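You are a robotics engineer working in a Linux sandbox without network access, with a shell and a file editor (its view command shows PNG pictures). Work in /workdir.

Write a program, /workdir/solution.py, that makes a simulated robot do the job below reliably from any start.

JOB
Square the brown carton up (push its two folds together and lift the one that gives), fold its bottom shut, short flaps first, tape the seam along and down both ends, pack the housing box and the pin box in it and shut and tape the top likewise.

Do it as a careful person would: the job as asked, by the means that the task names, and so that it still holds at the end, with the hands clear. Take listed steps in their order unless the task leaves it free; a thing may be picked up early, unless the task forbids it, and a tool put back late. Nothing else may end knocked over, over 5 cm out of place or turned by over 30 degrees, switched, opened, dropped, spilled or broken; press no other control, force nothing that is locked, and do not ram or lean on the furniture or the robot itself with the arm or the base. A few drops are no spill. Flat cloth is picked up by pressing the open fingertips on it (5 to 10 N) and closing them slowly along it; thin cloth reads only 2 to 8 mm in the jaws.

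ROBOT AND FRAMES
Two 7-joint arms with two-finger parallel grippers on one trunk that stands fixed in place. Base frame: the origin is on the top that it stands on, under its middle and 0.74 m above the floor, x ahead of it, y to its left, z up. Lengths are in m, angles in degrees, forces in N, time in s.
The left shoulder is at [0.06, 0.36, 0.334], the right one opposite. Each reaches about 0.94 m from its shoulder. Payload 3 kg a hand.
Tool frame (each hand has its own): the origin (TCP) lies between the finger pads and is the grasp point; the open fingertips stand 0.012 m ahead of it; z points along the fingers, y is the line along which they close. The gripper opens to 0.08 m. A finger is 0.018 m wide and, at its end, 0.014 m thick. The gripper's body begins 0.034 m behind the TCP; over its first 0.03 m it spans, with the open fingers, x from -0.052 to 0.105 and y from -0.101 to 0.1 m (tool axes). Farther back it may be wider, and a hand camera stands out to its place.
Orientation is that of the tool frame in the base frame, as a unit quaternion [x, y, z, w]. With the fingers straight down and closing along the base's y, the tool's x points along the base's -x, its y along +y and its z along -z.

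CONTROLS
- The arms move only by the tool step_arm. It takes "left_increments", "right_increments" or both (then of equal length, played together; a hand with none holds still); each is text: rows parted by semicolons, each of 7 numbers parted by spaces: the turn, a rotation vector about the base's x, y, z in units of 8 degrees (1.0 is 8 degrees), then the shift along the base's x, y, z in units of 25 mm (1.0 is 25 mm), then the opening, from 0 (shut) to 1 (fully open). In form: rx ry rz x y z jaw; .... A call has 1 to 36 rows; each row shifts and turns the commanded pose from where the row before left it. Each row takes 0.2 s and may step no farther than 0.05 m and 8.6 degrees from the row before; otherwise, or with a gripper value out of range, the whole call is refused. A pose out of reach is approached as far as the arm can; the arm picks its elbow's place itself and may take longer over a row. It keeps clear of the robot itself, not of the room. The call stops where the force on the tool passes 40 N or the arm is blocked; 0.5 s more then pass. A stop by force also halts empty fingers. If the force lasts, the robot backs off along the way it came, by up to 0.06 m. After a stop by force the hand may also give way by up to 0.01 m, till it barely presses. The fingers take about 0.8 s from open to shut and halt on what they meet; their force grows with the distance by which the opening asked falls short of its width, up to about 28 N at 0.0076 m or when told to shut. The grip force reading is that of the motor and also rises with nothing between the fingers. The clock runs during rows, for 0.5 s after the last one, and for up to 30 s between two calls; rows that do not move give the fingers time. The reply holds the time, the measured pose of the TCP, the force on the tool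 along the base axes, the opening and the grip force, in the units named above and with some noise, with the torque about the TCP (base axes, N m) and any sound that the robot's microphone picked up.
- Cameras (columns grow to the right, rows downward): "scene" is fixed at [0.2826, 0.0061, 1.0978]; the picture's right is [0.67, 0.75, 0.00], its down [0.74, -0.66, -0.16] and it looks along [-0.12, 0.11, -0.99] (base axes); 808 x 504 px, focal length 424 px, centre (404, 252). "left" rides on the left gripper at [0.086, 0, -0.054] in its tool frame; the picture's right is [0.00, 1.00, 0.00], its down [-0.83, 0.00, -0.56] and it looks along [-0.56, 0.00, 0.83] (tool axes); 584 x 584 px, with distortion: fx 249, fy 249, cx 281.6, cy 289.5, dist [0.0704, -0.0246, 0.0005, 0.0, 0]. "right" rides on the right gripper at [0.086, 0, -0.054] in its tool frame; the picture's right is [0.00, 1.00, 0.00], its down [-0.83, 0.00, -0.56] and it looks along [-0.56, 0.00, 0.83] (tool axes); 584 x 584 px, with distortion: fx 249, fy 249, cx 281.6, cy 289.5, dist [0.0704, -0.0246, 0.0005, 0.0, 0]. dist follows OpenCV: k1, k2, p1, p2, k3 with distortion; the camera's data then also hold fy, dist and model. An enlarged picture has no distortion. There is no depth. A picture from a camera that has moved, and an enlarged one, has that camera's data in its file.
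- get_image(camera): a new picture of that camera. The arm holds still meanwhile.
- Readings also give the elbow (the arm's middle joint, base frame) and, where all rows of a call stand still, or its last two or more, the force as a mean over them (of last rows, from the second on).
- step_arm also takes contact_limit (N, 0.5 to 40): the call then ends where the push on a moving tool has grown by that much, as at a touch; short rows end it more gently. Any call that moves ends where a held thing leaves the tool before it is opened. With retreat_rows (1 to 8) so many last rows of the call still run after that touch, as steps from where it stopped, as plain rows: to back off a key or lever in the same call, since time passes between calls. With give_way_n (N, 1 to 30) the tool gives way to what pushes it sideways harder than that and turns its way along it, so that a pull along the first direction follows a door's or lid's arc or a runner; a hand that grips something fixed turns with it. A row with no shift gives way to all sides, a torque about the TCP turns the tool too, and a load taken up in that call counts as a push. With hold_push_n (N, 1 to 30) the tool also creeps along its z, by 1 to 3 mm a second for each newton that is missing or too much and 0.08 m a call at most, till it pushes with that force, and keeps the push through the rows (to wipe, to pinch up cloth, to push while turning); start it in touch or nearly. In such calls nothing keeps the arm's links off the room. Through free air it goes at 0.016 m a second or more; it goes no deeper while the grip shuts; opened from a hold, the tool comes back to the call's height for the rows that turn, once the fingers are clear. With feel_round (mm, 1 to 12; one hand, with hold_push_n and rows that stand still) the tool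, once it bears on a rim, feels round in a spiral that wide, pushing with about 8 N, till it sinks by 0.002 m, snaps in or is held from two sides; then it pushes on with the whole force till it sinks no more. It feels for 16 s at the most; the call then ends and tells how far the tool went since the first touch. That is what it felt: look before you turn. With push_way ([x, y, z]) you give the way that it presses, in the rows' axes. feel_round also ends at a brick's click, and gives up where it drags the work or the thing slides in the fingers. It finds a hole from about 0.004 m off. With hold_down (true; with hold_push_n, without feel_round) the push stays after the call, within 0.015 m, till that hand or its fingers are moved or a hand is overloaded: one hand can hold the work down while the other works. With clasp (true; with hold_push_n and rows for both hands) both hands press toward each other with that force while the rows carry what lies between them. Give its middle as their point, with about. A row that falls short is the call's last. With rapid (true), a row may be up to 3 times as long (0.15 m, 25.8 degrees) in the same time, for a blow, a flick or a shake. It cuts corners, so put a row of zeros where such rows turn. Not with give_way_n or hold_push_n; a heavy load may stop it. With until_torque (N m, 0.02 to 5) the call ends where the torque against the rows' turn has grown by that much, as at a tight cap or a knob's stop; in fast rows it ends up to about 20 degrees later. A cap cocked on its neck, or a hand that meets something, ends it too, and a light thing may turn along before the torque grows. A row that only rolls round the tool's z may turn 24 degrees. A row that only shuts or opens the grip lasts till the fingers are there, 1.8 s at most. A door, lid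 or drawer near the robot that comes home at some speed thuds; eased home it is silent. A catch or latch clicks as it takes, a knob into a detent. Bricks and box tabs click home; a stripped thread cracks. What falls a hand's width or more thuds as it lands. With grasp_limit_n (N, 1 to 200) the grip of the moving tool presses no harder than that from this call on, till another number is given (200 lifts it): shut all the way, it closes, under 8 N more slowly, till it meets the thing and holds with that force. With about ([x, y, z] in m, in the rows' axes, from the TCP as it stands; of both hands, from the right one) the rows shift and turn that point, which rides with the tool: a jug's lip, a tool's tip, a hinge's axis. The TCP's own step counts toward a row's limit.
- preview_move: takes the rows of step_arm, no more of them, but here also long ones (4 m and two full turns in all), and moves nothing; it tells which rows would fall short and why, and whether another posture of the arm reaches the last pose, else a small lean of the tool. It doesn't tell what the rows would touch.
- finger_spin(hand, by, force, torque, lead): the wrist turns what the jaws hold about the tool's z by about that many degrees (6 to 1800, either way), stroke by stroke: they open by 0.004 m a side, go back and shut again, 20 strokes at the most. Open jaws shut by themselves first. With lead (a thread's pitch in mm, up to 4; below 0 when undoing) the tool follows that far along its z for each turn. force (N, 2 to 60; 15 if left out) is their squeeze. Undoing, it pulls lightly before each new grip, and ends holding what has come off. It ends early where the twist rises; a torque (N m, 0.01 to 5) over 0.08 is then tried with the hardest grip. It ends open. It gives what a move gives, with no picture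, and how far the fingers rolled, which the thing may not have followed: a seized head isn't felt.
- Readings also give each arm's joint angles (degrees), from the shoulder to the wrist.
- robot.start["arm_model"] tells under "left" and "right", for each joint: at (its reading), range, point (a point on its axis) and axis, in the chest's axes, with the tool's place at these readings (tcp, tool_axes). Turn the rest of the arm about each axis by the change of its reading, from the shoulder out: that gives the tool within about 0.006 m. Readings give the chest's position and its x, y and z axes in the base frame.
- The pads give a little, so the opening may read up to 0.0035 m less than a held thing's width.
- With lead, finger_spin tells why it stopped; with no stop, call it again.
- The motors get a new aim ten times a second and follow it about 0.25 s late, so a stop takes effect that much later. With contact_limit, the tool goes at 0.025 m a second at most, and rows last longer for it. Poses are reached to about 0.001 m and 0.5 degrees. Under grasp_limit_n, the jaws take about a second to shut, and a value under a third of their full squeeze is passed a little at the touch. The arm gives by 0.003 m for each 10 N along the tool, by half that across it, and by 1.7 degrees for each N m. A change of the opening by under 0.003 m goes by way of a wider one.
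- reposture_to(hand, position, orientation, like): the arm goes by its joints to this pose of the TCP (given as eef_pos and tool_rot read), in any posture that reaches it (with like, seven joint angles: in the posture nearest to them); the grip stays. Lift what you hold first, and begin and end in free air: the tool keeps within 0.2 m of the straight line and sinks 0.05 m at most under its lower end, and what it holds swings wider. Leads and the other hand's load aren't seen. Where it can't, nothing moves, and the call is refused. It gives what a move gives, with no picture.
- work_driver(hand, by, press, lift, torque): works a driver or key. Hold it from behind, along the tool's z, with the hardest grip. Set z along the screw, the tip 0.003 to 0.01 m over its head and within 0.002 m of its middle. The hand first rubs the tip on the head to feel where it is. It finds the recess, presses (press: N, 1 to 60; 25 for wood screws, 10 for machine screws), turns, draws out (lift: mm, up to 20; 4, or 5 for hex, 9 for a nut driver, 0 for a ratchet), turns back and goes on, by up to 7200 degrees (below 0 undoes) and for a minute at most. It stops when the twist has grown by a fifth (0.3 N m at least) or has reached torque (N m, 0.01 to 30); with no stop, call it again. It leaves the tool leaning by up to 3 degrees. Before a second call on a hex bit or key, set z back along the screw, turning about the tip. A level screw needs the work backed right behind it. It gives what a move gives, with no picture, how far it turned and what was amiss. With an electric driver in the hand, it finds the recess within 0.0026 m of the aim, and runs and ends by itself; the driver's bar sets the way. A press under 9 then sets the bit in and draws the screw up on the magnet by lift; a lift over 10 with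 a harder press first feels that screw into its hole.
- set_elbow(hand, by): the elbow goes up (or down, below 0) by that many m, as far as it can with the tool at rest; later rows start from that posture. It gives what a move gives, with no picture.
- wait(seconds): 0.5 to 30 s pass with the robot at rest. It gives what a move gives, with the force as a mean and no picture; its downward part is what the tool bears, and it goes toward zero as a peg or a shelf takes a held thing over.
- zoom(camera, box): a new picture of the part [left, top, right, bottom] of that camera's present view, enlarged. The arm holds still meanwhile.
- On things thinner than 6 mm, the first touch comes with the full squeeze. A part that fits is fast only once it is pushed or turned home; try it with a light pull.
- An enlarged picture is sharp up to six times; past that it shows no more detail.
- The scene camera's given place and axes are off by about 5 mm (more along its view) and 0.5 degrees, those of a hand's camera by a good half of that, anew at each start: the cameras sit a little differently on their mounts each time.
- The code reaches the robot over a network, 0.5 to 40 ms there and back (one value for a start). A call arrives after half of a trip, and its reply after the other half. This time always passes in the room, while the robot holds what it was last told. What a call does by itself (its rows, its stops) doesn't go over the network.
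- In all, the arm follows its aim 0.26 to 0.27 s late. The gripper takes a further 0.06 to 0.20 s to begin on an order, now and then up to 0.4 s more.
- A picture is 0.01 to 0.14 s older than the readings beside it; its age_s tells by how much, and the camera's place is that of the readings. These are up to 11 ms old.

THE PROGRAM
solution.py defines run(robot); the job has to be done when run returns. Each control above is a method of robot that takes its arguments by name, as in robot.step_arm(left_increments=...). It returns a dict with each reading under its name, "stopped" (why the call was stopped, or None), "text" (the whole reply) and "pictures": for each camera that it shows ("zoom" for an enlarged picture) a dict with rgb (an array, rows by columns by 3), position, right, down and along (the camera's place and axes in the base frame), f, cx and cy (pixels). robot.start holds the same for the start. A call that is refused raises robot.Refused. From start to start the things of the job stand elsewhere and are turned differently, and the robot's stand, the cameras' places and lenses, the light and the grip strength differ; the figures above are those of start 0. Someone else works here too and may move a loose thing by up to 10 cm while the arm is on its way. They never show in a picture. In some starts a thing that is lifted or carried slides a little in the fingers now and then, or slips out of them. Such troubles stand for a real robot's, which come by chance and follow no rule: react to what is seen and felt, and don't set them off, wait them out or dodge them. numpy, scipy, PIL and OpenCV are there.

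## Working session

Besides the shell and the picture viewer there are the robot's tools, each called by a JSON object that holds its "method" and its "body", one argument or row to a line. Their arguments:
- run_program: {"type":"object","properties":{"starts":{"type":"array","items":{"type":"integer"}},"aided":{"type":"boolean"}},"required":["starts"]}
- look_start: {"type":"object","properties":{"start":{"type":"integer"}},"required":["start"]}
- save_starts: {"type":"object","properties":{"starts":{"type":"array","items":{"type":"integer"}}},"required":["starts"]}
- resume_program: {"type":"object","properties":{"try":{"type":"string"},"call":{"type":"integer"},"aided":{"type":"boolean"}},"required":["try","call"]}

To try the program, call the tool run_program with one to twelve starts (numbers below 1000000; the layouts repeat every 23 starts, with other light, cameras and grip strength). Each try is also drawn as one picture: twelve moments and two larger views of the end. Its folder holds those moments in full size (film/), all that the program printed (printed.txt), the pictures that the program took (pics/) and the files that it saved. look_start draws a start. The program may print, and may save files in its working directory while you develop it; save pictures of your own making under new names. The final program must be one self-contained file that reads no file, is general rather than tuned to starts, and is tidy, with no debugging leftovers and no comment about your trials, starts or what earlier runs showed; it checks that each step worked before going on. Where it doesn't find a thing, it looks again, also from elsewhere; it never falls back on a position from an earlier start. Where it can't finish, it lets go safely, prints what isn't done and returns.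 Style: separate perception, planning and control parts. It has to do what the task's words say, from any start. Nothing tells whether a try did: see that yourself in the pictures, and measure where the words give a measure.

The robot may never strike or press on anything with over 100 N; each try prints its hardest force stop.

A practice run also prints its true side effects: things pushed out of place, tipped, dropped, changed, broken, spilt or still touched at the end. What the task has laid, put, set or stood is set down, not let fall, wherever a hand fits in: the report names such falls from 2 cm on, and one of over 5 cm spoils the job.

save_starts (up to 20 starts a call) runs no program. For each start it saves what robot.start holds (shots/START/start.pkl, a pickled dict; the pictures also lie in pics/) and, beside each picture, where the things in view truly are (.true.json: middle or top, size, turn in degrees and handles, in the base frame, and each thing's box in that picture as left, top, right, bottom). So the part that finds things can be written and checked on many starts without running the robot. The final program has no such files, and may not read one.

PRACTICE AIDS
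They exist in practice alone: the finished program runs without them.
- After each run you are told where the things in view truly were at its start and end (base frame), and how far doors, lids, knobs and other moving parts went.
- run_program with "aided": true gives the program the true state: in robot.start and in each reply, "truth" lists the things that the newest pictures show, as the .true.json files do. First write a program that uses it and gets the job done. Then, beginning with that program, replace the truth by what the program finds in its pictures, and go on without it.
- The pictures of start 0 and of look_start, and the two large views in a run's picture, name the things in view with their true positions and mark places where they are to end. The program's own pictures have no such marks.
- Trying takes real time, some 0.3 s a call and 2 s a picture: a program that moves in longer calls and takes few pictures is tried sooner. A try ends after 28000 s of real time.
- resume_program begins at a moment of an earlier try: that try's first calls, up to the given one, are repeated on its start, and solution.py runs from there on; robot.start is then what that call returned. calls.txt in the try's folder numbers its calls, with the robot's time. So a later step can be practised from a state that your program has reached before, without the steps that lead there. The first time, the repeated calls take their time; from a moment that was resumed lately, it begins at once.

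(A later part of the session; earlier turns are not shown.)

```bash
cd /workdir; cat src/a_base.py src/b_shapes.py
```

```text
"""Square up a flat carton, tape its bottom, pack two boxes into it and tape its top.

Parts, in this order: geometry, the robot's body, the things' shapes, perception,
planning, control, and the job itself. Lengths are in m, angles in degrees, and
poses are 4 x 4 matrices in the base frame.
"""
import itertools
from contextlib import suppress
from dataclasses import dataclass, field, replace

import cv2
import numpy as np
from scipy.ndimage import map_coordinates
from scipy.spatial.transform import Rotation


class Trouble(Exception):
    """A step has not worked."""


class Blocked(Trouble):
    """A move could not be made as planned. What the hand holds is still in it."""


class Slipped(Trouble):
    """A held thing has left the fingers."""


# ======================================================================================
# Geometry
# ======================================================================================

X, Y, Z = np.eye(3)
MIRROR = np.diag([1.0, -1.0, 1.0, 1.0])


def vec(*values):
    return np.array(values, float)


def cos(angle):
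    return np.cos(np.radians(angle))


def sin(angle):
    return np.sin(np.radians(angle))


def wrap(angle, period=360):
    return (angle + period / 2) % period - period / 2


def turn(axis, angle):
    return Rotation.from_rotvec(np.asarray(axis) * np.radians(angle)).as_matrix()


def axes(z, x):
    """The orientation whose z points along z and whose x is nearest to x."""
    z = z / np.linalg.norm(z)
    x = x - z * (x @ z)
    x = x / np.linalg.norm(x)
    return np.column_stack([x, np.cross(z, x), z])


def pose(place=(0, 0, 0), rotation=np.eye(3)):
    result = np.eye(4)
    result[:3, :3], result[:3, 3] = rotation, place
    return result


def flat_pose(x, y, yaw):
    return pose((x, y, 0), turn(Z, yaw))


def yaw_of(frame):
    return np.degrees(np.arctan2(frame[1, 0], frame[0, 0]))


def moved(frame, shift):
    return pose(shift) @ frame


def carry_points(frame, points):
    return np.asarray(points) @ frame[:3, :3].T + frame[:3, 3]


def mirrored(frame, side):
    """The frame itself for the left side (+1), its mirror image for the right (-1)."""
    return frame if side > 0 else MIRROR @ frame @ MIRROR


def difference(start, end):
    """Shift and rotation vector (degrees) that lead from one pose to another."""
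    spin = Rotation.from_matrix(end[:3, :3] @ start[:3, :3].T).as_rotvec(degrees=True)
    return end[:3, 3] - start[:3, 3], spin


def steps_between(start, end, stride, swing):
    shift, spin = difference(start, end)
    return max(1, int(np.ceil(max(np.linalg.norm(shift) / stride, np.linalg.norm(spin) / swing) - 1e-6)))


def subdivide(way, stride, swing):
    poses = [way[0]]
    for start, end in zip(way, way[1:]):
        shift, spin = difference(start, end)
        count = steps_between(start, end, stride, swing)
        for part in np.arange(1, count + 1) / count:
            poses.append(pose(start[:3, 3] + shift * part, turn(spin, part) @ start[:3, :3]))
    return poses


def cuboid(low, high):
    return np.array(list(itertools.product(*zip(low, high))), float)


# ======================================================================================
# The robot's body
# ======================================================================================

LEFT, RIGHT = 1, -1                      # an arm is named by its side; -arm is the other one
ARM_NAME = {LEFT: "left", RIGHT: "right"}
SHOULDER = vec(0.06, -0.36, 0.334)       # of the right arm; the left one is its mirror image
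JOINT_LOW = vec(-164, -99, -164, 6, -164, -33, -209)
JOINT_HIGH = vec(164, 99, 164, 174, 164, 179, 119)
UPPER_ARM, ELBOW_STEP, FOREARM, WRIST_STEP, TOOL_LENGTH = 0.316, 0.0825, 0.384, 0.088, 0.207
REST = vec(0, -40, 0, 100, 0, 80, -20)   # high above the table, out of the other arm's way
JAW_SPAN, FINGER_TIP, FINGER_THICKNESS, FINGER_HALF_WIDTH = 0.08, 0.012, 0.014, 0.009

# Spheres (x, y, z, radius) that cover the hand (tool frame) and the fixed parts (base frame).
HAND_SPHERES = np.array([[0, y, -0.066, 0.034] for y in (-0.068, -0.034, 0, 0.034, 0.068)]
                        + [[0.088, 0, -0.058, 0.02], [0.055, 0, -0.07, 0.014], [-0.04, 0, -0.064, 0.02]]
                        + [[0, y, -0.012, 0.014] for y in (-0.045, 0, 0.045)])
BASE_SPHERES = np.array([[x, y, z, r] for y in (-0.36, 0.36) for x, z, r in (
    (0.06, 0.05, 0.094), (0.06, 0.12, 0.088), (0.06, 0.19, 0.056), (0.06, 0.26, 0.056), (-0.02, 0.06, 0.08))])
POST_SPHERES = np.array([[0, 0, 0.03, 0.055], [0, 0, 0.08, 0.055], [0.03, 0, 0.14, 0.035],
                         [-0.03, 0, 0.14, 0.04], [-0.09, 0, 0.14, 0.04], [-0.15, 0, 0.95, 0.1]]
                        + [[0.018 - 0.24 * z, 0, z, 0.03] for z in np.arange(0.18, 0.9, 0.04)])
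FORE, WRIST, HAND, LOAD = 7, 12, 18, 29  # where these parts begin in an arm's list of spheres
NO_LOAD = np.zeros((0, 4))


def _about(axis, radians):
    i, j = (axis + 1) % 3, (axis + 2) % 3
    result = np.zeros(np.shape(radians) + (3, 3))
    result[..., axis, axis] = 1
    result[..., i, i] = result[..., j, j] = np.cos(radians)
    result[..., j, i] = np.sin(radians)
    result[..., i, j] = -result[..., j, i]
    return result


class Chain:
    """The right arm's links for one posture or for an array of postures."""

    def __init__(self, joints):
        angles = np.radians(np.asarray(joints, float))
        self.turns = [_about(2, angles[..., 0])]
        for i in range(1, 7):
            self.turns.append(self.turns[-1] @ _about(1 if i % 2 else 2, angles[..., i]))
        upper, fore, wrist = self.turns[2], self.turns[3], self.turns[5]
        self.elbow = SHOULDER + upper[..., 2] * UPPER_ARM + upper[..., 0] * ELBOW_STEP
        self.wrist = self.elbow - fore[..., 0] * ELBOW_STEP + fore[..., 2] * FOREARM
        self.flange = self.wrist - wrist[..., 0] * WRIST_STEP
        self.tcp = self.flange + wrist[..., 2] * TOOL_LENGTH
        self.axes = np.stack([r[..., 1 if i % 2 else 2] for i, r in enumerate(self.turns)], -2)

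    def jacobian(self):
        shoulder = np.broadcast_to(SHOULDER, self.tcp.shape)
        pivots = np.stack([shoulder] * 3 + [self.elbow, self.wrist, self.wrist, self.flange], -2)
        shifts = np.cross(self.axes, self.tcp[..., None, :] - pivots)
        return np.concatenate([shifts, 0.3 * self.axes], -1).swapaxes(-1, -2)


def tool_pose(arm, joints):
    chain = Chain(joints)
    return mirrored(pose(chain.tcp, chain.turns[6]), -arm)


def arm_spheres(arm, joints, load=NO_LOAD):
    """Centres and radii of the spheres that cover an arm, its hand and what the hand holds."""
    chain = Chain(joints)
    _, lift, upper, bend, fore, side, roll = np.moveaxis(chain.axes, -2, 0)
    links = ([(SHOULDER + lift * d, 0.065) for d in (0.06, -0.06)]
             + [(SHOULDER + upper * d, 0.06) for d in (0.1, 0.17, 0.24)]
             + [(chain.elbow + bend * d, 0.062) for d in (0.05, -0.05)]
             + [(chain.wrist - fore * d + side * s, r) for d, s, r in (
                 (0.31, 0, 0.06), (0.23, 0, 0.06), (0.17, 0.05, 0.045), (0.12, 0.08, 0.035),
                 (0.06, 0.08, 0.04), (0, 0.075, 0.052), (0, 0, 0.055))]
             + [(chain.flange + roll * d, 0.047) for d in (-0.04, 0.01, 0.06, 0.09)])
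    flip = vec(1, -arm, 1)
    held = np.vstack([HAND_SPHERES, load])
    on_tool = chain.tcp[..., None, :] + (held[:, :3] * flip) @ chain.turns[6].swapaxes(-1, -2)
    centres = np.concatenate([np.stack([c for c, _ in links], -2), on_tool], -2)
    return centres * flip, np.r_[[r for _, r in links], held[:, 3]]


def joint_margin(joints):
    return np.minimum(joints - JOINT_LOW, JOINT_HIGH - joints).min(-1)


def postures(arm, tool, spacing=10):
    """Postures that reach a pose, about `spacing` degrees apart (closed form over the last joint)."""
    tool = mirrored(tool, -arm)
    q7 = np.radians(np.arange(JOINT_LOW[6], JOINT_HIGH[6], 0.5))
    r6 = tool[:3, :3] @ _about(2, -q7)
    wrist = tool[:3, 3] - tool[:3, 2] * TOOL_LENGTH + r6[..., 0] * WRIST_STEP - SHOULDER
    upper, fore = np.hypot(UPPER_ARM, ELBOW_STEP), np.hypot(FOREARM, ELBOW_STEP)
    found = []
    with np.errstate(invalid="ignore", divide="ignore"):
        q4 = (np.arccos(((wrist ** 2).sum(1) - upper ** 2 - fore ** 2) / (2 * upper * fore))
              + np.arctan2(ELBOW_STEP, UPPER_ARM) + np.arctan2(ELBOW_STEP, FOREARM))
        across = ELBOW_STEP * (np.cos(q4) - 1) - UPPER_ARM * np.sin(q4)
        along = ELBOW_STEP * np.sin(q4) + UPPER_ARM * np.cos(q4) + FOREARM
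        w6 = np.einsum("nji,nj->ni", r6, wrist)
        for bend, lean in itertools.product((1, -1), repeat=2):
            q6 = np.arctan2(-w6[:, 0], w6[:, 2]) + bend * np.arccos(along / np.hypot(w6[:, 0], w6[:, 2]))
            r5 = r6 @ _about(1, -q6)
            w5 = np.einsum("nji,nj->ni", r5, wrist)
            q5 = np.arctan2(-w5[:, 1] / across, w5[:, 0] / across)
            r3 = r5 @ _about(2, -q5) @ _about(1, -q4)
            q1 = np.arctan2(lean * r3[:, 1, 2], lean * r3[:, 0, 2])
            q2 = lean * np.arccos(np.clip(r3[:, 2, 2], -1, 1))
            q3 = np.arctan2(lean * r3[:, 2, 1], -lean * r3[:, 2, 0])
            q6 = (q6 + np.pi / 2) % (2 * np.pi) - np.pi / 2
            last = None
            joints = np.degrees(np.c_[q1, q2, q3, q4, q5, q6, q7])
            for candidate in joints[joint_margin(joints) > 3]:
                if last is None or np.abs(candidate - last).max() > spacing:
                    found.append(candidate)
                    last = candidate
    return np.reshape(found, (-1, 7))


def follow(arm, starts, poses):
    """How the arm tracks poses from each start posture: joint paths and the worst pose errors."""
    joints, path, worst = np.array(starts, float), [], 0
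    for target in poses:
        target = mirrored(target, -arm)
        for _ in range(2):
            chain = Chain(joints)
            jacobian, off = chain.jacobian(), target[:3, :3] @ chain.turns[6].swapaxes(-1, -2)
            twist = (off - off.swapaxes(-1, -2))[:, [2, 0, 1], [1, 2, 0]]
            error = np.c_[target[:3, 3] - chain.tcp, 0.15 * twist]
            gram = jacobian @ jacobian.swapaxes(-1, -2) + 2e-5 * np.eye(6)
            step = np.degrees(jacobian.swapaxes(-1, -2) @ np.linalg.solve(gram, error[..., None]))[..., 0]
            joints = joints + step / np.maximum(1, np.abs(step).max(1, keepdims=True) / 8)
        path.append(joints)
        worst = np.maximum(worst, np.linalg.norm(error, axis=1))
    return np.stack(path, 1), worst
# ======================================================================================
# The things' shapes: each is a list of convex solids, given by their corners
# ======================================================================================

GUN, CARTON = "tape gun", "carton"

LENGTH, WIDTH, BOARD, FLAP = 0.24, 0.17, 0.004, 0.086      # the carton, between its hinges
SHORT_HINGE, LONG_HINGE = 0.047, 0.0505                     # from the walls' middle
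OPEN_END, SHUT_END = LONG_HINGE + FLAP, LONG_HINGE + BOARD
SHORT_FLAPS, LONG_FLAPS = ("+y", "-y"), ("+x", "-x")
SPRUNG, CREASED = 46, 95                                    # where a flap rests once folded level, and once pinched
FOLDED = 35                                                 # a flap bent less than this has not been down

BOX_SIZE = {"housing box": vec(0.125, 0.054, 0.03), "pin box": vec(0.085, 0.056, 0.04)}
BOX_COLOUR = {"housing box": "blue", "pin box": "green"}

LEAFLET_WIDTH, LEAFLET_HEIGHT, LEAFLET_LEAN = 0.42, 0.3, 28

# The gun's frame: x toward its nose, z up as it lies, the origin at half its thickness.
GUN_HALF_THICKNESS = 0.029
ROLLER, ROLLER_RADIUS = vec(0.1415, -0.049, 0), 0.012
ROLL, ROLL_RADIUS = vec(0.0375, 0.011, 0), 0.0535
HANDLE = cuboid((-0.152, -0.026, -0.015), (-0.018, -0.004, 0.015))
GUN_SPHERES = np.array([[x, -0.015, 0, 0.02] for x in (-0.135, -0.1, -0.07)]
                       + [[*ROLL + 0.028 * vec(cos(a), sin(a), 0), 0.031] for a in range(0, 360, 60)]
                       + [[0.1, -0.03, 0, 0.03], [*ROLLER, 0.025]])


def tube_section(opening):
    """Hinges (y, z) of the carton on its long wall: near fold, foot, far fold, shoulder."""
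    rise = WIDTH * vec(cos(opening), sin(opening))
    near, foot = vec(-LENGTH / 2, BOARD), vec(LENGTH / 2, BOARD)
    return np.array([near, foot, foot + rise, near + rise])


def tube_shape(opening, side):
    """The carton on its long wall, with the fold that gives on the given side."""
    hinges, slant = tube_section(opening), vec(sin(opening), -cos(opening)) / 4
    outward = BOARD * np.array([(0, -1), slant, (0, 1), -slant])
    corners = np.vstack([hinges + outward, np.roll(hinges, -1, 0) + outward])
    return [np.array([[x, side * y, z] for x in (-OPEN_END, OPEN_END) for y, z in corners])]


@dataclass
class Carton:
    """The carton on end. Its seam runs along its y, and `bends` are those of the upper flaps."""
    x: float
    y: float
    yaw: float
    middle: float                        # height of the walls' middle
    shear: float = 0.0
    bends: dict = field(default_factory=lambda: dict.fromkeys(SHORT_FLAPS + LONG_FLAPS, 0.0))

    @property
    def frame(self):
        return flat_pose(self.x, self.y, self.yaw)

    @property
    def top(self):
        return self.middle + SHUT_END

    @property
    def shut(self):
        return replace(self, bends=dict.fromkeys(self.bends, 90.0))

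    def hinge(self, flap):
        """A flap's hinge in the carton's frame: x runs along it, y points into the carton."""
        sign, across = (1 if flap[0] == "+" else -1), turn(Z, self.shear) @ X
        if flap in SHORT_FLAPS:
            return pose(sign * Y * LENGTH / 2 + Z * (self.middle + SHORT_HINGE), axes(Z, -sign * across))
        return pose(sign * across * WIDTH / 2 + Z * (self.middle + LONG_HINGE), axes(Z, sign * Y))

    def boards(self):
        """The four walls, then the four upper flaps: each as a frame and its corners in that frame."""
        walls, flaps = [], []
        for flap, bend in self.bends.items():
            hinge = self.frame @ self.hinge(flap)
            half = (WIDTH if flap in SHORT_FLAPS else LENGTH) / 2
            walls.append((hinge, cuboid((-half, -BOARD, -hinge[2, 3]), (half, 0, 0))))
            flaps.append((hinge @ pose(rotation=turn(X, -bend)), cuboid((0.002 - half, -BOARD, 0), (half - 0.002, 0, FLAP))))
        return walls + flaps

    def shape(self):
        solids = [carry_points(*board) for board in self.boards()]
        return [np.vstack(solids[:4])] + solids[4:]


def box_shape(size):
    return [cuboid(size * (-0.5, -0.5, 0), size * (0.5, 0.5, 1))]


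def gun_shape():
    rim = [ROLL + ROLL_RADIUS * vec(cos(a), sin(a), 0) + Z * z for a in range(0, 360, 15) for z in (-0.024, 0.024)]
    return [HANDLE, np.array(rim)]
```

```bash
cd /workdir; cat src/f_control.py src/g_bench.py; cat dev/drive.py
```

```text
# ======================================================================================
# Control
# ======================================================================================

class Rig:
    """The robot's controls in terms of poses. It keeps the arms of its room up to date."""

    def __init__(self, robot):
        self.robot, self.readings, self.sounds = robot, {}, ""
        self.room = Room({})
        self._note(robot.start)
        self.jaws = dict.fromkeys(ARM_NAME, JAW_SPAN)

    def _note(self, reply):
        self.readings.update(reply)
        self.room.joints.update({arm: np.array(self._read(arm, "joint angles")) for arm in ARM_NAME})
        self.sounds += " ".join(line for line in reply.get("text", "").splitlines() if line.startswith("heard"))
        return reply

    def _read(self, arm, name):
        return self.readings[f"{ARM_NAME[arm]}_{name}"]

    def _judge(self, reply, exact=True):
        """Whether a call has ended at a touch that was asked for. Other stops are troubles."""
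        stop = self._note(reply)["stopped"]
        if stop and "held thing left" in stop:
            raise Slipped("a thing slipped out of the fingers")
        if stop and "as much as was asked" not in stop:
            raise Blocked(stop)
        if exact and "out of reach" in reply["text"]:
            raise Blocked("an arm fell short of its aim")
        return bool(stop)

    def tool(self, arm):
        return pose(self._read(arm, "eef_pos"), Rotation.from_quat(self._read(arm, "tool_rot")).as_matrix())

    def force(self, arm):
        return np.array(self._read(arm, "contact_force"))

    def opening(self, arm):
        return self._read(arm, "opening")

    def listen(self):
        """The sounds since the last time of listening."""
        sounds, self.sounds = self.sounds, ""
        return sounds

    def view(self, arm=None):
        """A new view from a hand's camera, or from the scene camera."""
        camera = ARM_NAME.get(arm, "scene")
        return View(self._note(self.robot.get_image(camera=camera))["pictures"][camera], self.room.blockers(arm))

    def play(self, ways, stride=0.02, swing=5, rest=1, exact=True, **manner):
        """Shifts and turns each hand as its way does, from wherever it is aimed now."""
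        rows = {arm: [] for arm in ways}
        for leg in range(max(map(len, ways.values())) - 1):
            ends = {arm: [way[min(leg + i, len(way) - 1)] for i in (0, 1)] for arm, way in ways.items()}
            count = max(steps_between(*pair, stride, swing) for pair in ends.values())
            for arm, pair in ends.items():
                shift, spin = difference(*pair)
                rows[arm] += [np.r_[spin / 8, shift / 0.025] / count] * count
        for arm in ways:
            rows[arm] = [" ".join(f"{value:.5f}" for value in (*row, self.jaws[arm] / JAW_SPAN))
                         for row in rows[arm] + [np.zeros(6)] * rest]
        for first in range(0, max(map(len, rows.values())), 36):
            increments = {f"{ARM_NAME[arm]}_increments": "; ".join(rows[arm][first:first + 36]) for arm in ways}
            try:
                if self._judge(self.robot.step_arm(**increments, **manner), exact):
                    return True
            except self.robot.Refused as refusal:
                raise Blocked(f"a move was refused: {refusal}") from refusal
        return False

    def go(self, ways, **manner):
        """Leads each hand from where it is through the poses of its way."""
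        return self.play({arm: [self.tool(arm), *way] for arm, way in ways.items()}, **manner)

    def shift(self, arm, by, **manner):
        return self.go({arm: [moved(self.tool(arm), by)]}, **manner)

    def feel(self, arm, by, force=2.5, stride=0.002):
        """Creeps along a shift till the tool touches something; tells whether it has."""
        return self.shift(arm, by, stride=stride, contact_limit=force)

    def bear(self, arm, direction, force, way=None, rest=8, **manner):
        """Pushes in a direction with a steady force, at rest or along a way."""
        self.play({arm: way or [self.tool(arm)]}, rest=rest, hold_push_n=force,
                  push_way=[float(value) for value in direction], **manner)

    def set_jaws(self, jaws, rest=4):
        self.jaws.update(jaws)
        self.go({arm: [] for arm in jaws}, rest=rest)

    def travel(self, arm, goal):
        """Takes an arm to a posture, round whatever is in the way."""
        for attempt in range(10):
            for corner in route(self.room, arm, goal, seed=attempt) or ():
                if not self._swing(arm, corner, 20 if attempt else 55):
                    break
            there = steps_between(self.tool(arm), tool_pose(arm, goal), 0.02, 5) == 1
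            if np.abs(self.room.joints[arm] - goal).max() < (25 if there else 12):
                return
        raise Blocked(f"the {ARM_NAME[arm]} arm found no way")

    def _swing(self, arm, goal, most):
        """A straight joint move in pieces; tells whether the arm has kept to it.

        Where a piece is refused, the tool alone is led a little on.
        """
        start = self.room.joints[arm]
        for joints in np.linspace(start, goal, int(np.ceil((np.abs(goal - start).max() - 0.3) / most)) + 1)[1:]:
            tool = tool_pose(arm, joints)
            try:
                self._judge(self.robot.reposture_to(
                    hand=ARM_NAME[arm], position=tool[:3, 3].tolist(), like=joints.tolist(),
                    orientation=Rotation.from_matrix(tool[:3, :3]).as_quat().tolist()))
            except self.robot.Refused:
                line = np.linspace(self.room.joints[arm], joints, 6)[1:]
                self.go({arm: [tool_pose(arm, q) for q in line if np.abs(q - self.room.joints[arm]).max() <= 20]}, exact=False)
                return False
            if np.abs(self.room.joints[arm] - joints).max() > 20:
                return False
        return True

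    def begin(self, arm, ways, touch=()):
        """Takes an arm to the beginning of the best of the ways, and returns that way."""
        found = [option for way in ways for option in options(self.room, arm, way, touch)]
        for option in ranked(self.room, arm, found)[:4]:
            if route(self.room, arm, option.path[0]):
                self.travel(arm, option.path[0])
                return option.way
        raise Blocked(f"the {ARM_NAME[arm]} arm cannot get at it")

    def begin_both(self, ways, touch):
        """Likewise for both arms, each with its own list of ways."""
        pair = paired(self.room, ways, touch)
        if not pair:
            raise Blocked("the arms cannot both get at it")
        self.rest(list(pair)[1])
        for arm, option in pair.items():
            self.travel(arm, option.path[0])
        return {arm: option.way for arm, option in pair.items()}

    def rest(self, *arms):
        for arm in arms:
            self.travel(arm, REST)
# ======================================================================================
# The job: keeping track of the things
# ======================================================================================

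GUN_EXTENT = cuboid((-0.154, -0.063, 0), (0.154, 0.063, 2 * GUN_HALF_THICKNESS))
FLAT_EXTENT = cuboid((-OPEN_END, -(LENGTH + WIDTH) / 2, 0), (OPEN_END, (LENGTH + WIDTH) / 2, 3 * BOARD))


class Bench:
    """Knows where the things are, and looks for them."""

    def __init__(self, rig):
        self.rig, self.room = rig, rig.room
        self.frames = {}                 # of the boxes, the gun and the flat carton
        self.sizes = dict(BOX_SIZE)      # as each box lies
        self.side = None                 # of the fold that gives; the tape gun lies there too
        self.tube, self.opening = None, 0.0
        self.carton = None

    def put(self, name, frame):
        extent = {GUN: GUN_EXTENT, CARTON: FLAT_EXTENT}[name] if name not in self.sizes else box_shape(self.sizes[name])[0]
        self.frames[name] = frame
        self.room.blocks[name] = [Block.around(frame, extent)]

    def put_tube(self, frame, opening):
        self.tube, self.opening = frame, opening
        self.room.blocks[CARTON] = [Block.around(frame, tube_shape(opening, self.side)[0])]

    def put_carton(self, carton):
        self.carton = carton
        self.room.blocks[CARTON] = [Block.around(*board) for board in carton.boards()]

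    def view_from(self, arm, tools):
        self.rig.begin(arm, [[tool] for tool in tools])
        return self.rig.view(arm)

    def view_over(self, arm, place, height):
        sides = [turn(Z, yaw) @ X for yaw in range(0, 360, 45)]
        return self.view_from(arm, [hand_down(vec(*place[:2], height) + 0.02 * side, side) for side in sides])

    def overviews(self, arm):
        """A view ahead, and one over the arm's own side of the table."""
        return [self.view_from(arm, [hand_down((0.32, arm * 0.13, 0.52), -X)]),
                self.view_from(arm, [hand_down((0.27, arm * 0.36, 0.48), X)])]

    # ---- what lies on the table

    def pick_out(self, name, views, floor=0.0):
        """Notes where a thing is if one of the views shows it well, and tells whether one does."""
        def best(find, *details):
            return max((find(view, *details) for view in views), key=lambda m: m.agreement * m.visible)

        if name in self.sizes:
            lies = [self.sizes[name]] + [BOX_SIZE[name][order] for order in ([0, 1, 2], [0, 2, 1], [1, 2, 0])]
            match = first_good(best(find_box, BOX_COLOUR[name], size, floor) for size in lies)
        else:
            match = best(find_gun if name == GUN else find_flat_carton)
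        if not match.good(0.6):
            return False
        if name in self.sizes:
            self.sizes[name] = match.size
        self.put(name, raised(flat_pose(*match.values), floor))
        return True

    def search(self, name):
        """Looks for a thing from place after place."""
        self.rig.rest(LEFT, RIGHT)
        if self.pick_out(name, [self.rig.view()]):
            return
        for arm in ARM_NAME:
            for place in ((0.2, 0), (0.25, arm * 0.3), (0.2, arm * 0.6), (0, arm * 0.6), (0.45, arm * 0.3)):
                if self.pick_out(name, [self.view_over(arm, place, 0.47)]):
                    return
            self.rig.rest(arm)
        raise Trouble(f"the {name} is nowhere to be seen")

    def survey(self):
        views = [view for arm in ARM_NAME for view in self.overviews(arm)]
        if leaflet := find_leaflet(views[::2]):
            frame, first, last = leaflet
            self.room.blocks["leaflet"] = [Block.around(frame, cuboid((-0.008, first, 0), (0.05, last, LEAFLET_HEIGHT)))]
        for name in (*BOX_SIZE, GUN, CARTON):
            if not self.pick_out(name, views):
                self.search(name)
        self.side = LEFT if sum(giving_side(view, self.frames[CARTON]) for view in views) > 0 else RIGHT

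    def look_at(self, arm, name):
        if not self.pick_out(name, [self.view_over(arm, self.frames[name][:2, 3] + (0.03, 0), 0.36)]):
            self.search(name)
        return self.frames[name]

    def approach(self, arm, name, ways_for, touch):
        """Brings a hand over a thing, looks at it from there, and returns the way for where it is.

        There is no way (None) if it is not where it was thought to be.
        """
        self.rig.begin(arm, ways_for(self.frames[name]), touch)
        if not self.pick_out(name, [self.rig.view(arm)], self.frames[name][2, 3]):
            self.search(name)
            return None
        here = self.rig.tool(arm)
        near = [way for way in ways_for(self.frames[name]) if steps_between(here, way[0], 0.025, 12) == 1]
        found = ranked(self.room, arm, [option for way in near for option in
                                        options(self.room, arm, [here, *way], touch, self.room.joints[arm][None])])
        return found[0].way[1:] if found else None

    # ---- the carton

    def find_tube(self):
        """Looks at the carton on its long wall, and tells how far it is open."""
        arm, middle = -self.side, carry_points(self.tube, tube_shape(self.opening, self.side)[0].mean(0))
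        for height in (0.39, 0.5):
            tools = [hand_down((x, middle[1] + y, height), X) for x in (0.33, 0.37) for y in (0, arm * 0.04)]
            match = fit_tube(self.view_from(arm, tools), self.tube, self.side, self.opening)
            if match.good():
                self.put_tube(flat_pose(*match.values[:3]), match.values[3])
                return self.opening
        raise Trouble("the carton is not to be seen")

    def find_carton(self, doubts=(), arm=None):
        """Looks at the standing carton from above, and returns the view."""
        arm = arm or -self.side
        self.rig.rest(-arm)
        for above in (0.17, 0.28):
            view = self.view_over(arm, (self.carton.x, self.carton.y), self.carton.middle + OPEN_END + above)
            carton, match = fit_carton(view, self.carton, doubts)
            if match.good():
                self.put_carton(carton)
                return view
        raise Trouble("the carton is not to be seen")

    def packed(self, name, floor):
        """Whether a box lies in the carton's middle, clear of where the short flaps swing."""
        view, carton = self.find_carton(), self.carton
        match = find_box(view, BOX_COLOUR[name], self.sizes[name], floor)
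        frame = raised(flat_pose(*match.values), floor)
        corners = carry_points(np.linalg.inv(carton.frame) @ frame, box_shape(self.sizes[name])[0])
        reach = np.abs(corners).max(0)
        if match.good(0.5, 0.4) and reach[0] < WIDTH / 2 + 0.015 and reach[1] < LENGTH / 2:
            self.put(name, frame)
            return reach[1] < LENGTH / 2 - FLAP + 0.008
        return False

    def taped(self):
        """Whether tape lies along the whole seam and down both ends."""
        if not seam_taped(self.find_carton(), self.carton):
            return False
        for end in (self.side, -self.side):
            self.rig.rest(end)
            place = vec(0, end * 0.15, self.carton.top + 0.08)
            tools = [self.carton.frame @ hand_down(place, turn(Z, yaw) @ Y * end) for yaw in (0, 25, -25)]
            if not end_taped(self.view_from(-end, tools), self.carton, end):
                return False
        return True
"""dev harness: logs, pickles the job at each stage, resumes."""
import sys,pickle,json,time,os,traceback,glob
sys.path.insert(0,'/workdir/dev')
import numpy as np, main
from main import *
np.set_printoptions(precision=4,suppress=True,linewidth=200)
class Proxy:
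    def __init__(s,robot,n0=0,verbose=False):
        s._r=robot; s.n=n0; s.start=robot.start; s.Refused=robot.Refused; s.truth=robot.start.get('truth'); s.verbose=verbose; s.t=robot.start['time_s']; s.pic=0
    def __getattr__(s,name):
        f=getattr(s._r,name)
        def call(**kw):
            try: r=f(**kw)
            except s.Refused as e:
                print(f'   [{s.n}] REFUSED {name} {str(e)[:60]}',*(refusal(kw) if name=='reposture_to' else ())); raise
            s.n+=1; s.t=r.get('time_s',s.t)
            if name in('get_image','zoom'):
                s.pic+=1
                if 'truth' in r: s.truth=r['truth']
                if kw.get('camera')=='scene': print(f'   [{s.n}|pic{s.pic}] scene',truth('carton'))
            extra=[l[:260] for l in r.get('text','').split('\n') if name in('step_arm','reposture_to','wait') and l and not l.startswith(('time_s','left_','right_','chest')) and 'so far' not in l and 'joints allow' not in l]
            if name=='step_arm' and (s.verbose or [e for e in extra if 'as much as' not in e]):
                hs=[h for h in('left','right') if h+'_increments' in kw or np.linalg.norm(r.get(h+'_contact_force',0))>8]
                print(f'   [{s.n}]',*[f"{h[0]} p{np.round(r[h+'_eef_pos'],4).tolist()} F{r[h+'_contact_force']} o{r[h+'_opening']} q{np.round(r[h+'_joint angles']).astype(int).tolist()}" for h in hs],{k:v for k,v in kw.items() if 'incr' not in k and k!='push_way'} or '',*extra)
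            elif name=='reposture_to' and (hs:=[h for h in('left','right') if np.linalg.norm(r.get(h+'_contact_force',0))>8]): print(f'   [{s.n}]',*[f"{h[0]} p{np.round(r[h+'_eef_pos'],4).tolist()} F{r[h+'_contact_force']} rp" for h in hs],*extra)
            elif extra and name!='step_arm': print(f'   [{s.n}] {name}',*extra)
            if PEEK[0] and name=='step_arm' and JOB[0].holds_gun() and abs(JOB[0].rig.tool(JOB[0].side)[1,3])<0.4: peek(s,r)
            return r
        return call
PEEK=[False]
def peek(s,r):
    job=JOB[0]; job.rig._note(r); T={}
    for c in('scene',ARM_NAME[-job.side]):
        q=s._r.get_image(camera=c); s.n+=1; T.update({t['name']:t for t in q['truth']})
    G=job.rig.tool(job.side)@np.linalg.inv(gun_grip())
    pickle.dump((G,T,job.carton),open(f'peek_{s.n:04d}.pkl','wb'))
P=None; QUIET=[False]; JOB=[None]
def refusal(kw):
    import sc
    job=JOB[0]; arm=1 if kw['hand']=='left' else -1; a=job.room.joints[arm]; b=np.array(kw['like']); o=Option(0,None,np.linspace(a,b,10))
    return kw['hand'],a.round().astype(int).tolist(),b.round().astype(int).tolist(),sc.parts(job.room,arm,o),sc.who(job.room,arm,o)
def short(n): return n.replace('brown carton','C').replace(' bottom flap','B').replace(' top flap','T').replace(' wall','W').replace('left','l').replace('right','r').replace('front','f').replace('back','k').replace(' ','')
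def truth(*keys):
    if keys==('carton',):
        T={short(t['name']):t for t in P.truth or [] if 'carton' in t['name']}
        W=[np.array(T[k]['centre']) for k in('ClW','CrW','CfW','CkW') if k in T]
        return ' '.join(f"{k[1:]}:"+(f"{t['now']:.0f}" if 'now' in t else f"{t.get('centre',t.get('top'))},{t.get('yaw')}") for k,t in sorted(T.items()))
    return ' '.join(f"{short(t['name'])}:"+(f"{t['now']:.0f}" if 'now' in t else f"{t.get('centre',t.get('top'))},{t.get('yaw')}"+(f",t{t['tilt']}" if t.get('tilt') else '')) for t in sorted(P.truth or [],key=lambda t:t['name']) if any(k in t['name'] for k in keys))
def spy(name,keys):
    f=getattr(main,name)
    def g(*a,**k):
        r=f(*a,**k); m=r[-1] if isinstance(r,tuple) else r
        if name in('fit_tube','fit_carton'):
            v=a[0]; pickle.dump((name,(v.rgb,v.frame,v.focal,v.centre,v.lens,v.blockers),a[1:],P.truth),open(f'fit_{P.n:04d}.pkl','wb'))
        if QUIET[0]: return r
        if name=='find_box': keys[:]=[{'blue':'housing','green':'pin box'}[a[1]]]
        print(f'   [{P.n}|pic{P.pic}] {name}',(f'{m.values.round(3).tolist()} a{m.agreement:.2f} v{m.visible:.2f}' if isinstance(m,Match) else f'{m.x:.4f} {m.y:.4f} {m.yaw:.2f}' if isinstance(m,Carton) else m),'|',truth(*keys)); return r
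    setattr(main,name,g)
def spies():
    for n,k in (('find_box',['box']),('find_gun',['gun']),('find_flat_carton',['carton']),('fit_tube',['carton']),('fit_carton',['carton'])): spy(n,k)
    for n in('seam_taped','end_taped','on_seam'): spy(n,[])
    rk=main.ranked
    def ranked(room,arm,found):
        r=rk(room,arm,found)
        if not r or r[0].score<0.5: print(f'   [{P.n}] plan {ARM_NAME[arm]}',f'{r[0].score:.2f} {r[0].path[0].round().astype(int).tolist()}' if r else f'NONE best {max([o.score for o in found],default=-9):.2f}')
        return r
    main.ranked=ranked
def run(robot,resume=None,until=None,verbose=False,extra=None,once=True):
    global P
    spies()
    if resume:
        k,n,job=pickle.load(open(f'/workdir/runs/{resume[0]}/state_{resume[1]}.pkl','rb')); P=Proxy(robot,n,verbose); job.rig.robot=P
    else: k=0; P=Proxy(robot,0,verbose); job=Job(P)
    steps=job.steps(); JOB[0]=job
    try:
        for i in range(k,len(steps)+1):
            job.rig.robot=None; pickle.dump((i,P.n,job),open(f'state_{i}.pkl','wb')); job.rig.robot=P
            if i==len(steps) or i==until: print(f'== reached {i} call {P.n} t {P.t:.0f}'); break
            print(f'== {i} {steps[i][0]} call {P.n} t {P.t:.0f}'); QUIET[0]=i==0
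            if once: steps[i][1]()
            elif not job.attempt(*steps[i]): print('GAVE UP'); break
        if extra: extra(job,P)
    except Exception:
        print('FAILED',''.join(traceback.format_exc().splitlines(True)[-9:]))
def job_at(robot,tr,stage,n=0,verbose=False):
    global P
    spies()
    k,_,job=pickle.load(open(f'/workdir/runs/{tr}/state_{stage}.pkl','rb')); P=Proxy(robot,n,verbose); job.rig.robot=P; job.rig._note(robot.start); JOB[0]=job
    return job
def quiet(robot,**k):
    out=sys.stdout; t=time.time()
    with open('log.txt','w',buffering=1) as f:
        sys.stdout=f
        try: run(robot,**{'once':False,**k})
        finally: sys.stdout=out
    L=open('log.txt').read().split('\n'); print(*[l[:170] for l in L if l.startswith(('While','GAVE','FAILED','== reached','main.','Not done')) or 'Error' in l][-12:],f'real {time.time()-t:.0f}s',sep='\n')
```

```bash
cd /workdir; cat src/d_plan.py src/e_ways.py
```

```text
# ======================================================================================
# Planning: room to move
# ======================================================================================

ARM_GAP = 0.022                          # the robot keeps its arms this far apart
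FOOT_GAP = 0.016                         # and this far from their feet, though not what they hold
SHOULDER_GAP, BULGE_GAP = 0.012, 0.028   # and a wrist, and the forearm's bulge, this far from the shoulder
FINE = (0.008, 2.5)                      # shift and turn between the poses at which a way is tried


@dataclass
class Block:
    """A box that the arms keep clear of."""
    frame: np.ndarray
    half: np.ndarray

    @classmethod
    def around(cls, frame, points):
        low, high = np.min(points, 0), np.max(points, 0)
        return cls(frame @ pose((low + high) / 2), (high - low) / 2)

    def gaps(self, centres, radii):
        beyond = np.abs((centres - self.frame[:3, 3]) @ self.frame[:3, :3]) - self.half
        return np.linalg.norm(np.maximum(beyond, 0), axis=-1) + np.minimum(beyond.max(-1), 0) - radii


def sphere_gap(centres, radii, others, other_radii):
    squares = ((centres ** 2).sum(-1)[..., None] + (others ** 2).sum(-1)[..., None, :]
               - 2 * centres @ others.swapaxes(-1, -2))
    return (np.sqrt(np.maximum(squares, 0)) - radii[:, None] - other_radii).min((-1, -2))


@dataclass
class Room:
    """Where the arms are, what they hold and what stands about."""
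    joints: dict
    loads: dict = field(default_factory=lambda: {LEFT: NO_LOAD, RIGHT: NO_LOAD})
    blocks: dict = field(default_factory=dict)

    def with_arm(self, arm, joints):
        """The same room with an arm in another posture, or in several at once."""
        return replace(self, joints={**self.joints, arm: joints})

    def blockers(self, camera):
        """Spheres (x, y, z, radius) of all that may stand in a camera's view."""
        spheres = [BASE_SPHERES + (0, 0, 0, FOOT_GAP), POST_SPHERES[POST_SPHERES[:, 2] < 0.9]]
        for arm, joints in self.joints.items():
            own = np.column_stack(arm_spheres(arm, joints, self.loads[arm]))
            spheres.append(np.delete(own, [HAND + 5, HAND + 6], 0) if camera == arm else own)
        return np.vstack(spheres) + (0, 0, 0, 0.006)

    def clearance(self, arm, joints, touch=()):
        """The least gap in each posture. The hand and its load may touch what `touch` names."""
        centres, radii = arm_spheres(arm, joints, self.loads[arm])

        def part(first, last=None):
            return centres[..., first:last, :], radii[first:last]

        def limbs(name):
            return part(0, HAND if name in touch else None)

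        low, low_radii = limbs("table")
        index = np.arange(len(radii))
        foot_margin = FOOT_GAP * (index < LOAD)
        shoulder_margin = np.where(index <= WRIST, BULGE_GAP, SHOULDER_GAP) * (index < LOAD)
        other, other_radii = arm_spheres(-arm, np.atleast_2d(self.joints[-arm]), self.loads[-arm])
        other_radii = np.tile(other_radii + ARM_GAP * (np.arange(len(other_radii)) < LOAD), len(other))
        gaps = [(low[..., 2] - low_radii).min(-1),
                sphere_gap(*part(2), POST_SPHERES[:, :3], POST_SPHERES[:, 3]),
                sphere_gap(centres[..., 5:, :], (radii + foot_margin)[5:], BASE_SPHERES[:, :3], BASE_SPHERES[:, 3]),
                sphere_gap(centres[..., 10:, :], (radii + shoulder_margin)[10:], *part(0, 5)),
                sphere_gap(*part(HAND), *part(FORE, WRIST)),
                sphere_gap(centres, radii - ARM_GAP * (index >= LOAD), other.reshape(-1, 3), other_radii)]
        gaps += [block.gaps(*limbs(name)).min(-1) for name, blocks in self.blocks.items() for block in blocks]
        return np.min(gaps, 0)


@dataclass
class Option:
    """One way, followed from one posture. A score of 1 is roomy, below 0 it cannot be done."""
    score: float
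    way: list
    path: np.ndarray


def options(room, arm, way, touch=(), starts=None, spacing=12):
    """Rates a way for every posture that it can begin in."""
    if starts is None:
        starts = postures(arm, way[0], spacing)
        starts = starts[room.clearance(arm, starts, touch) > -0.005] if len(starts) else starts
    if not len(starts):
        return []
    paths, errors = follow(arm, starts, subdivide(way, *FINE))
    samples = paths[:, ::-3]
    dexterity = np.linalg.svd(Chain(samples).jacobian(), compute_uv=False)[..., -1].min(1)
    scores = np.min([joint_margin(paths).min(1) / 16, room.clearance(arm, samples, touch).min(1) / 0.03,
                     (dexterity - 0.005) / 0.025, 1.5 - errors / 0.004], 0)
    return sorted((Option(score, way, path) for score, path in zip(scores, paths)), key=lambda o: -o.score)


def best_score(room, arm, ways, touch):
    return max((option.score for way in ways for option in options(room, arm, way, touch)), default=-1)


def ranked(room, arm, found):
    """Workable options, the roomy ones that begin near the present posture first."""
    def merit(option):
        return min(option.score, 0.9) - 0.0008 * np.abs(option.path[0] - room.joints[arm]).sum()
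    return sorted((option for option in found if option.score > 0), key=merit, reverse=True)


def paired(room, ways, touch):
    """The best option of each arm's ways, which both go together till the shorter one ends, or None."""
    legs = min(len(choice[0]) for choice in ways.values())
    common = {arm: len(subdivide(choice[0][:legs], *FINE)) for arm, choice in ways.items()}

    def score(pair):
        left, right = (pair[arm].path[common[arm] - 1::-10] for arm in (LEFT, RIGHT))
        gaps = room.with_arm(RIGHT, right).clearance(LEFT, left, touch)
        return min(0.9, gaps.min() / 0.03, *(option.score for option in pair.values()))

    found = [ranked(room, arm, [option for way in choice for option in
                                options(room.with_arm(-arm, REST), arm, way, touch, spacing=8)])[:8]
             for arm, choice in ways.items()]
    best = max((dict(zip(ways, pair)) for pair in itertools.product(*found)), key=score, default=None)
    return best if best and score(best) > 0 else None


def route(room, arm, goal, seed=0):
    """Postures that lead to the goal in straight joint moves, with all the room there is, or None."""
    for margin in (0.03, 0.018, 0.01, 0.005):
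        if path := _grow_trees(room, arm, goal, margin, np.random.default_rng(seed)):
            return path
    return None


def _grow_trees(room, arm, goal, margin, random):
    """Grows a random tree from each end till they see each other, and cuts the path's corners."""
    ends = np.array([room.joints[arm], goal])
    end_gaps = room.clearance(arm, ends) - 0.003

    def free_part(a, b):
        """The postures on the line from a to b, as far as they are clear, and whether that is all."""
        line = np.linspace(a, b, int(np.abs(a - b).max() / 2.5) + 2)
        away = np.maximum(np.abs(line[:, None] - ends).max(-1) - 4, 0)
        clear = room.clearance(arm, line) >= np.minimum(margin, (end_gaps + 0.0008 * away).min(1))
        return (line, True) if clear.all() else (line[:max(clear.argmin() - 1, 0)], False)

    def extend(tree, lure):
        branch = tree[np.linalg.norm(np.array([branch[-1] for branch in tree]) - lure, axis=1).argmin()]
        line, whole = free_part(branch[-1], lure)
        if len(line) < 2:
            return None, False
        tree.append(branch + [line[-1]])
        return tree[-1], whole

    if free_part(*ends)[1]:
        return [goal]
    trees = [[[ends[0]]], [[ends[1]]]]
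    for i in range(1200):
        own, other = trees[i % 2], trees[1 - i % 2]
        lure = own[random.integers(len(own))][-1] + random.normal(0, random.uniform(5, 35), 7)
        branch, _ = extend(own, np.clip(lure, JOINT_LOW + 5, JOINT_HIGH - 5))
        reply, met = extend(other, branch[-1]) if branch else (None, False)
        if met:
            path = (branch + reply[-2::-1])[::-1 if i % 2 else 1]
            for _ in range(80):
                first, last = np.sort(random.integers(0, len(path), 2))
                if last > first + 1 and free_part(path[first], path[last])[1]:
                    path = path[:first + 1] + path[last:]
            return path[1:]
    return None
# ======================================================================================
# Planning: the ways of the tool
# ======================================================================================

OFF_CENTRE = 0.026                       # the hand with its camera is centred this far from the tool
HOVER = 0.016                            # from this height on, a held thing is lowered by feel
CREASE_JAWS = 0.07
TAIL = 0.047                             # the tape runs this far down the ends


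def hand_down(place, camera_side):
    return pose(place, axes(-Z, camera_side))


def raised(tool, height):
    return moved(tool, Z * height)


def box_ways(frame, size, goal, height, narrow=False):
    """Ways to take a box by its long sides and set it on a goal: look, grip, lift, bring, lower, leave.

    Where it is `narrow`, it is the hand with its camera that is centred on the goal. Deep down
    there, the box is set on one edge, so that the wrist stays over the flaps.
    """
    ways, grip = [], hand_down((0.04 - size[0] / 2, 0, size[2] - 0.006), X)
    tilts = (8, -8) if narrow and goal[2, 3] < 0.02 else (0,)
    for flip, goal_flip, tilt in itertools.product((0, 180), (0, 180), tilts):
        pick, tilted = frame @ flat_pose(0, 0, flip) @ grip, pose(Z * size[1] / 2 * sin(abs(tilt)), turn(X, tilt))
        put = goal @ tilted @ flat_pose(0, 0, goal_flip) @ (hand_down((-OFF_CENTRE, 0, grip[2, 3]), X) if narrow else grip)
        over = raised(put, height - goal[2, 3])
        ways.append([raised(pick, 0.14), pick, raised(pick, height), over, put, raised(over, 0.03)])
    return ways


def drag_way(press, frames, lift=0.07):
    """The tool comes down on a thing at `press` (in the thing's frame) and takes it through the frames."""
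    tools = [frame @ press for frame in frames]
    return [raised(tools[0], lift), *tools, raised(tools[-1], lift)]


def align_ways(arm, side, frames):
    """One of two shut hands on the flat carton. They take it through the frames and don't turn themselves."""
    spots = [carry_points(frame, vec(0.04, arm * 0.15 - side * 0.03, 0))[:2] for frame in frames]
    return [drag_way(press_pose(0, 0, 3 * BOARD, yaw), [pose((*spot, 0)) for spot in spots]) for yaw in (90, 270)]


def slid(opening):
    """The tube is slid toward the middle of the table while its far fold rises."""
    return Y * 0.06 * np.clip((opening - 30) / 50, 0, 1)


def stop_pose(opening, squeeze):
    """The hand that backs the near fold, in the frame of a tube whose far fold is on the left.

    It draws back as the wall beside it rises, till its body bears on that wall.
    """
    height = 0.014 + 0.03 * np.clip((opening - 55) / 30, 0, 1)
    back = FINGER_HALF_WIDTH
    if opening > 30:
        back = max(back, 0.052 + (BOARD - (height + 0.03) * cos(opening)) / sin(opening))
    return hand_down(vec(0.02, -LENGTH / 2 - back + squeeze, height) + slid(opening), -Y)


def lift_pose(opening, squeeze):
    """The shut hand that lifts the far fold, in the same frame. It swings round as the fold rises."""
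    lean, swing = 33, 80 * np.clip((opening - 15) / 65, 0, 1)
    to_wrist = X * cos(swing) - Y * sin(swing)
    rotation = axes(-to_wrist * sin(lean) - Z * cos(lean), -to_wrist)
    y, z = tube_section(opening)[2] + (BOARD * sin(opening) - squeeze - 0.002 * cos(opening), 0.002)
    beside = 0.012 * cos(swing) + FINGER_HALF_WIDTH / cos(lean) * sin(swing)
    place = vec(0.046 - 0.014 * cos(swing) + 0.016 * sin(swing), y + beside, max(z, 0.0136))
    return pose(place - rotation[:, 2] * 0.004 + slid(opening), rotation)


def clasp_pose(arm, centre, roll, lean, lean_to=0, gap=0.0):
    """Shut fingertips on an end wall, opposite `centre` (a pose).

    The wrist leans off the wall's normal, forward (`lean_to` 0) or upward (90). At roll 0
    the camera is on top, and a positive roll brings the carton's front end up.
    """
    toward = vec(cos(lean_to), 0, sin(lean_to))
    rotation = turn(np.cross(toward, Y), lean) @ axes(Y, Z) @ turn(Z, -roll)
    normal = rotation[1]
    corner = (FINGER_HALF_WIDTH * abs(normal[0]) + FINGER_THICKNESS * abs(normal[1])) / normal[2]
    place = -Y * (LENGTH / 2 + BOARD + gap) - rotation[:, 2] * (FINGER_TIP + corner)
    return centre @ mirrored(pose(place, rotation), -arm)


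def on_flap(radius, bend):
    """A point of a flap's outer face, in its hinge's frame."""
    return turn(X, -bend) @ vec(0, -BOARD, radius)


def edge_ways(carton, flap, bends):
    """The shut fingertips ride on the flap's free edge and lead it round its hinge.

    The hand fits between the upright long flaps only lengthwise and beside their middle.
    """
    hinge = carton.frame @ carton.hinge(flap)
    if flap in SHORT_FLAPS:
        hands = [hand_down(-camera * OFF_CENTRE - Y * 0.005, camera) for camera in (X, -X)]
    else:
        hands = [hand_down(X * along - Y * 0.003, -Y) for along in (0, 0.04, -0.04)]
    lag = Y * 0.004 / 90 * (flap in LONG_FLAPS)
    return [[hinge @ moved(hand, on_flap(FLAP, bend) + Z * FINGER_TIP - lag * bend) for bend in bends] for hand in hands]


def crease_ways(carton, flap):
    """One open finger takes a sprung short flap down inside, while the other passes outside."""
    hinge = carton.frame @ carton.hinge(flap)
    points = [on_flap(0.062, bend) - Y * (CREASE_JAWS / 2 + FINGER_THICKNESS) for bend in range(40, 91, 10)]
    points += [on_flap(0.048, bend) - Y * CREASE_JAWS / 2 for bend in (102, 114, 126, 138)]
    return [[hinge @ hand_down(point - camera * OFF_CENTRE + Z * FINGER_TIP, camera) for point in points]
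            for camera in (X, -X)]


def press_pose(x, y, top, yaw, lean=0, lean_to=Y):
    """Fingertips on a thing's top, the camera `yaw` from +y, the wrist leaning toward `lean_to`."""
    rotation = turn(np.cross(Z, lean_to), lean) @ turn(Z, yaw) @ axes(-Z, Y)
    corner = np.abs(rotation[2, :2]) @ (FINGER_HALF_WIDTH, FINGER_THICKNESS)
    return pose(vec(x, y, top + corner) - rotation[:, 2] * FINGER_TIP, rotation)


def hold_spots():
    """Distance from the seam and height over the top of a spot near a long flap's edge, as that is shut."""
    spots = [on_flap(0.072, bend) for bend in np.linspace(SPRUNG, 90, 10)]
    return [(WIDTH / 2 - spot[1], spot[2] - BOARD) for spot in spots]


def hold_ways(carton):
    """Open fingers astride the seam take a spot of each long flap down. The spots lie `stagger` before and behind y."""
    ways = []
    for (stagger, lean), y, camera in itertools.product(((0, 0), (0.007, 15), (0.007, 30), (0.016, 30), (0.016, 40)),
                                                        (-0.05, -0.075), (0, 180)):
        skews = [(np.degrees(np.arctan2(stagger, aside)), height) for aside, height in hold_spots()]
        way = [carton.frame @ press_pose(0, y, carton.top + height, skew + camera, lean, turn(Z, skew) @ Y) for skew, height in skews]
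        ways.append([raised(way[-1], 0.09), raised(way[0], 0.02), *way])
    return ways


def backstop_ways(carton):
    """Open fingers come down from high up on the taped end of the carton, behind the gun."""
    presses = [carton.frame @ press_pose(x, y, carton.top, yaw, lean, -X) for x, y in ((-0.04, 0.04), (-0.015, 0.07))
               for yaw, lean in ((0, 0), (180, 0), (90, 20), (270, 20), (270, 30))]
    return [[moved(press, start), press] for press in presses for start in ((0, 0, 0.2), (-0.035, 0, 0.2), (0, -0.05, 0.2))]


def gun_grip(lean=9):
    """The tool in the gun's frame: on the handle next to the roll, leaning toward its butt."""
    return pose((-0.045, -0.015, 0.001), axes(vec(sin(lean), 0, -cos(lean)), -X))


def gun_way(frame):
    """Down to the lying gun's handle."""
    pick = raised(frame, GUN_HALF_THICKNESS) @ gun_grip()
    return [raised(pick, 0.045), pick]


def gun_pose(y, z, slope):
    """The upright gun in the carton's frame: its roller at (y, z), its handle `slope` up from +y."""
    rotation = axes(X, -Y * cos(slope) - Z * sin(slope))
    return pose(vec(0, y, z) - rotation @ ROLLER, rotation)


def tape_legs(carton, grip):
    """The tool's way for each leg of a run of tape, from the +y end to the -y end."""
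    def leg(*stations):
        stations = np.array(stations, float) + (0, carton.top, 0)
        fine = [stations[0]]
        for start, end in zip(stations, stations[1:]):
            fine += list(np.linspace(start, end, int(abs(end[2] - start[2]) / 3) + 2)[1:])
        return [carton.frame @ gun_pose(*station) @ grip for station in fine]

    edge, r = LENGTH / 2 + BOARD, ROLLER_RADIUS
    wall = edge + r
    return {"near": leg((wall + 0.02, -TAIL, 47), (wall + 0.008, -TAIL, 47)),
            "up": leg((wall, -TAIL, 47), (wall, -0.02, 47), (wall, 0, 54)),
            "over": leg(*((edge + r * cos(a), r * sin(a), 54 + a / 11) for a in (0, 30, 60, 90))),
            "lock": leg((edge, r, 62), (edge - 0.03, r, 66)),
            "along": leg((edge - 0.03, r, 66), (0.02 - edge, r, 136)),
            "end": leg((0.02 - edge, r, 136), (0.007 - edge, r, 137)),
            "round": leg((0.007 - edge, r, 137), (-edge, r + 0.005, 138), (-wall, r, 139), (-wall - 0.004, -0.004, 140)),
            "down": leg((-wall, -0.004, 140), (-wall, -TAIL, 140)),
            "cut": leg((-wall, -TAIL, 140), (-wall, -TAIL, 133), (-wall - 0.004, -TAIL, 125)),
            "away": leg((-wall - 0.004, -TAIL, 125), (-wall - 0.025, -TAIL + 0.01, 125))}


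def gun_load(grip):
    return np.c_[carry_points(np.linalg.inv(grip), GUN_SPHERES[:, :3]), GUN_SPHERES[:, 3]]


@dataclass
class TapePlan:
    gun: Option
    holder: Option
    backstop: Option

    @property
    def score(self):
        scores = [min(option.score, 1) for option in (self.gun, self.holder, self.backstop)]
        return min(scores) + 0.05 * np.mean(scores)


def plan_taping(room, arm, carton, grip):
    """Postures for the gun's arm, and for the other one as it holds the carton at each end, or None."""
    legs = tape_legs(carton, grip)
    room = Room({**room.joints, -arm: REST}, {arm: gun_load(grip), -arm: NO_LOAD},
                {**room.blocks, CARTON: [Block.around(*board) for board in carton.shut.boards()]})
    way = sum(legs.values(), [])
    counts = np.cumsum([len(subdivide(leg, *FINE)) - 1 for leg in legs.values()])
    locked, at_end = (counts[list(legs).index(name)] for name in ("lock", "along"))

    guns = [gun for gun in options(room, arm, way, (CARTON,), spacing=4) if gun.score > 0]
    if not guns:
        return None
    holders, backstops = ([option for way in ways for option in options(room, -arm, way, (CARTON,)) if option.score > 0]
                          for ways in (hold_ways(carton), backstop_ways(carton)))

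    def beside(helpers, gun_path):
        def scores(joints):
            return np.minimum(room.with_arm(arm, gun_path[::-6]).clearance(-arm, joints, (CARTON,)) / 0.03, 1)

        at_work = np.minimum(scores(np.array([helper.path[-1] for helper in helpers])), [helper.score for helper in helpers])
        return max((replace(helpers[i], score=min(at_work[i], scores(np.linspace(*helpers[i].path[[0, -1]], 8)).min()))
                    for i in np.argsort(-at_work, kind="stable")[:40]), key=lambda helper: helper.score)

    plans = [TapePlan(gun, beside(holders, gun.path[:locked + 3]), beside(backstops, gun.path[at_end:]))
             for gun in guns[:8] if holders and backstops]
    return max(plans, key=lambda plan: plan.score, default=None)
```

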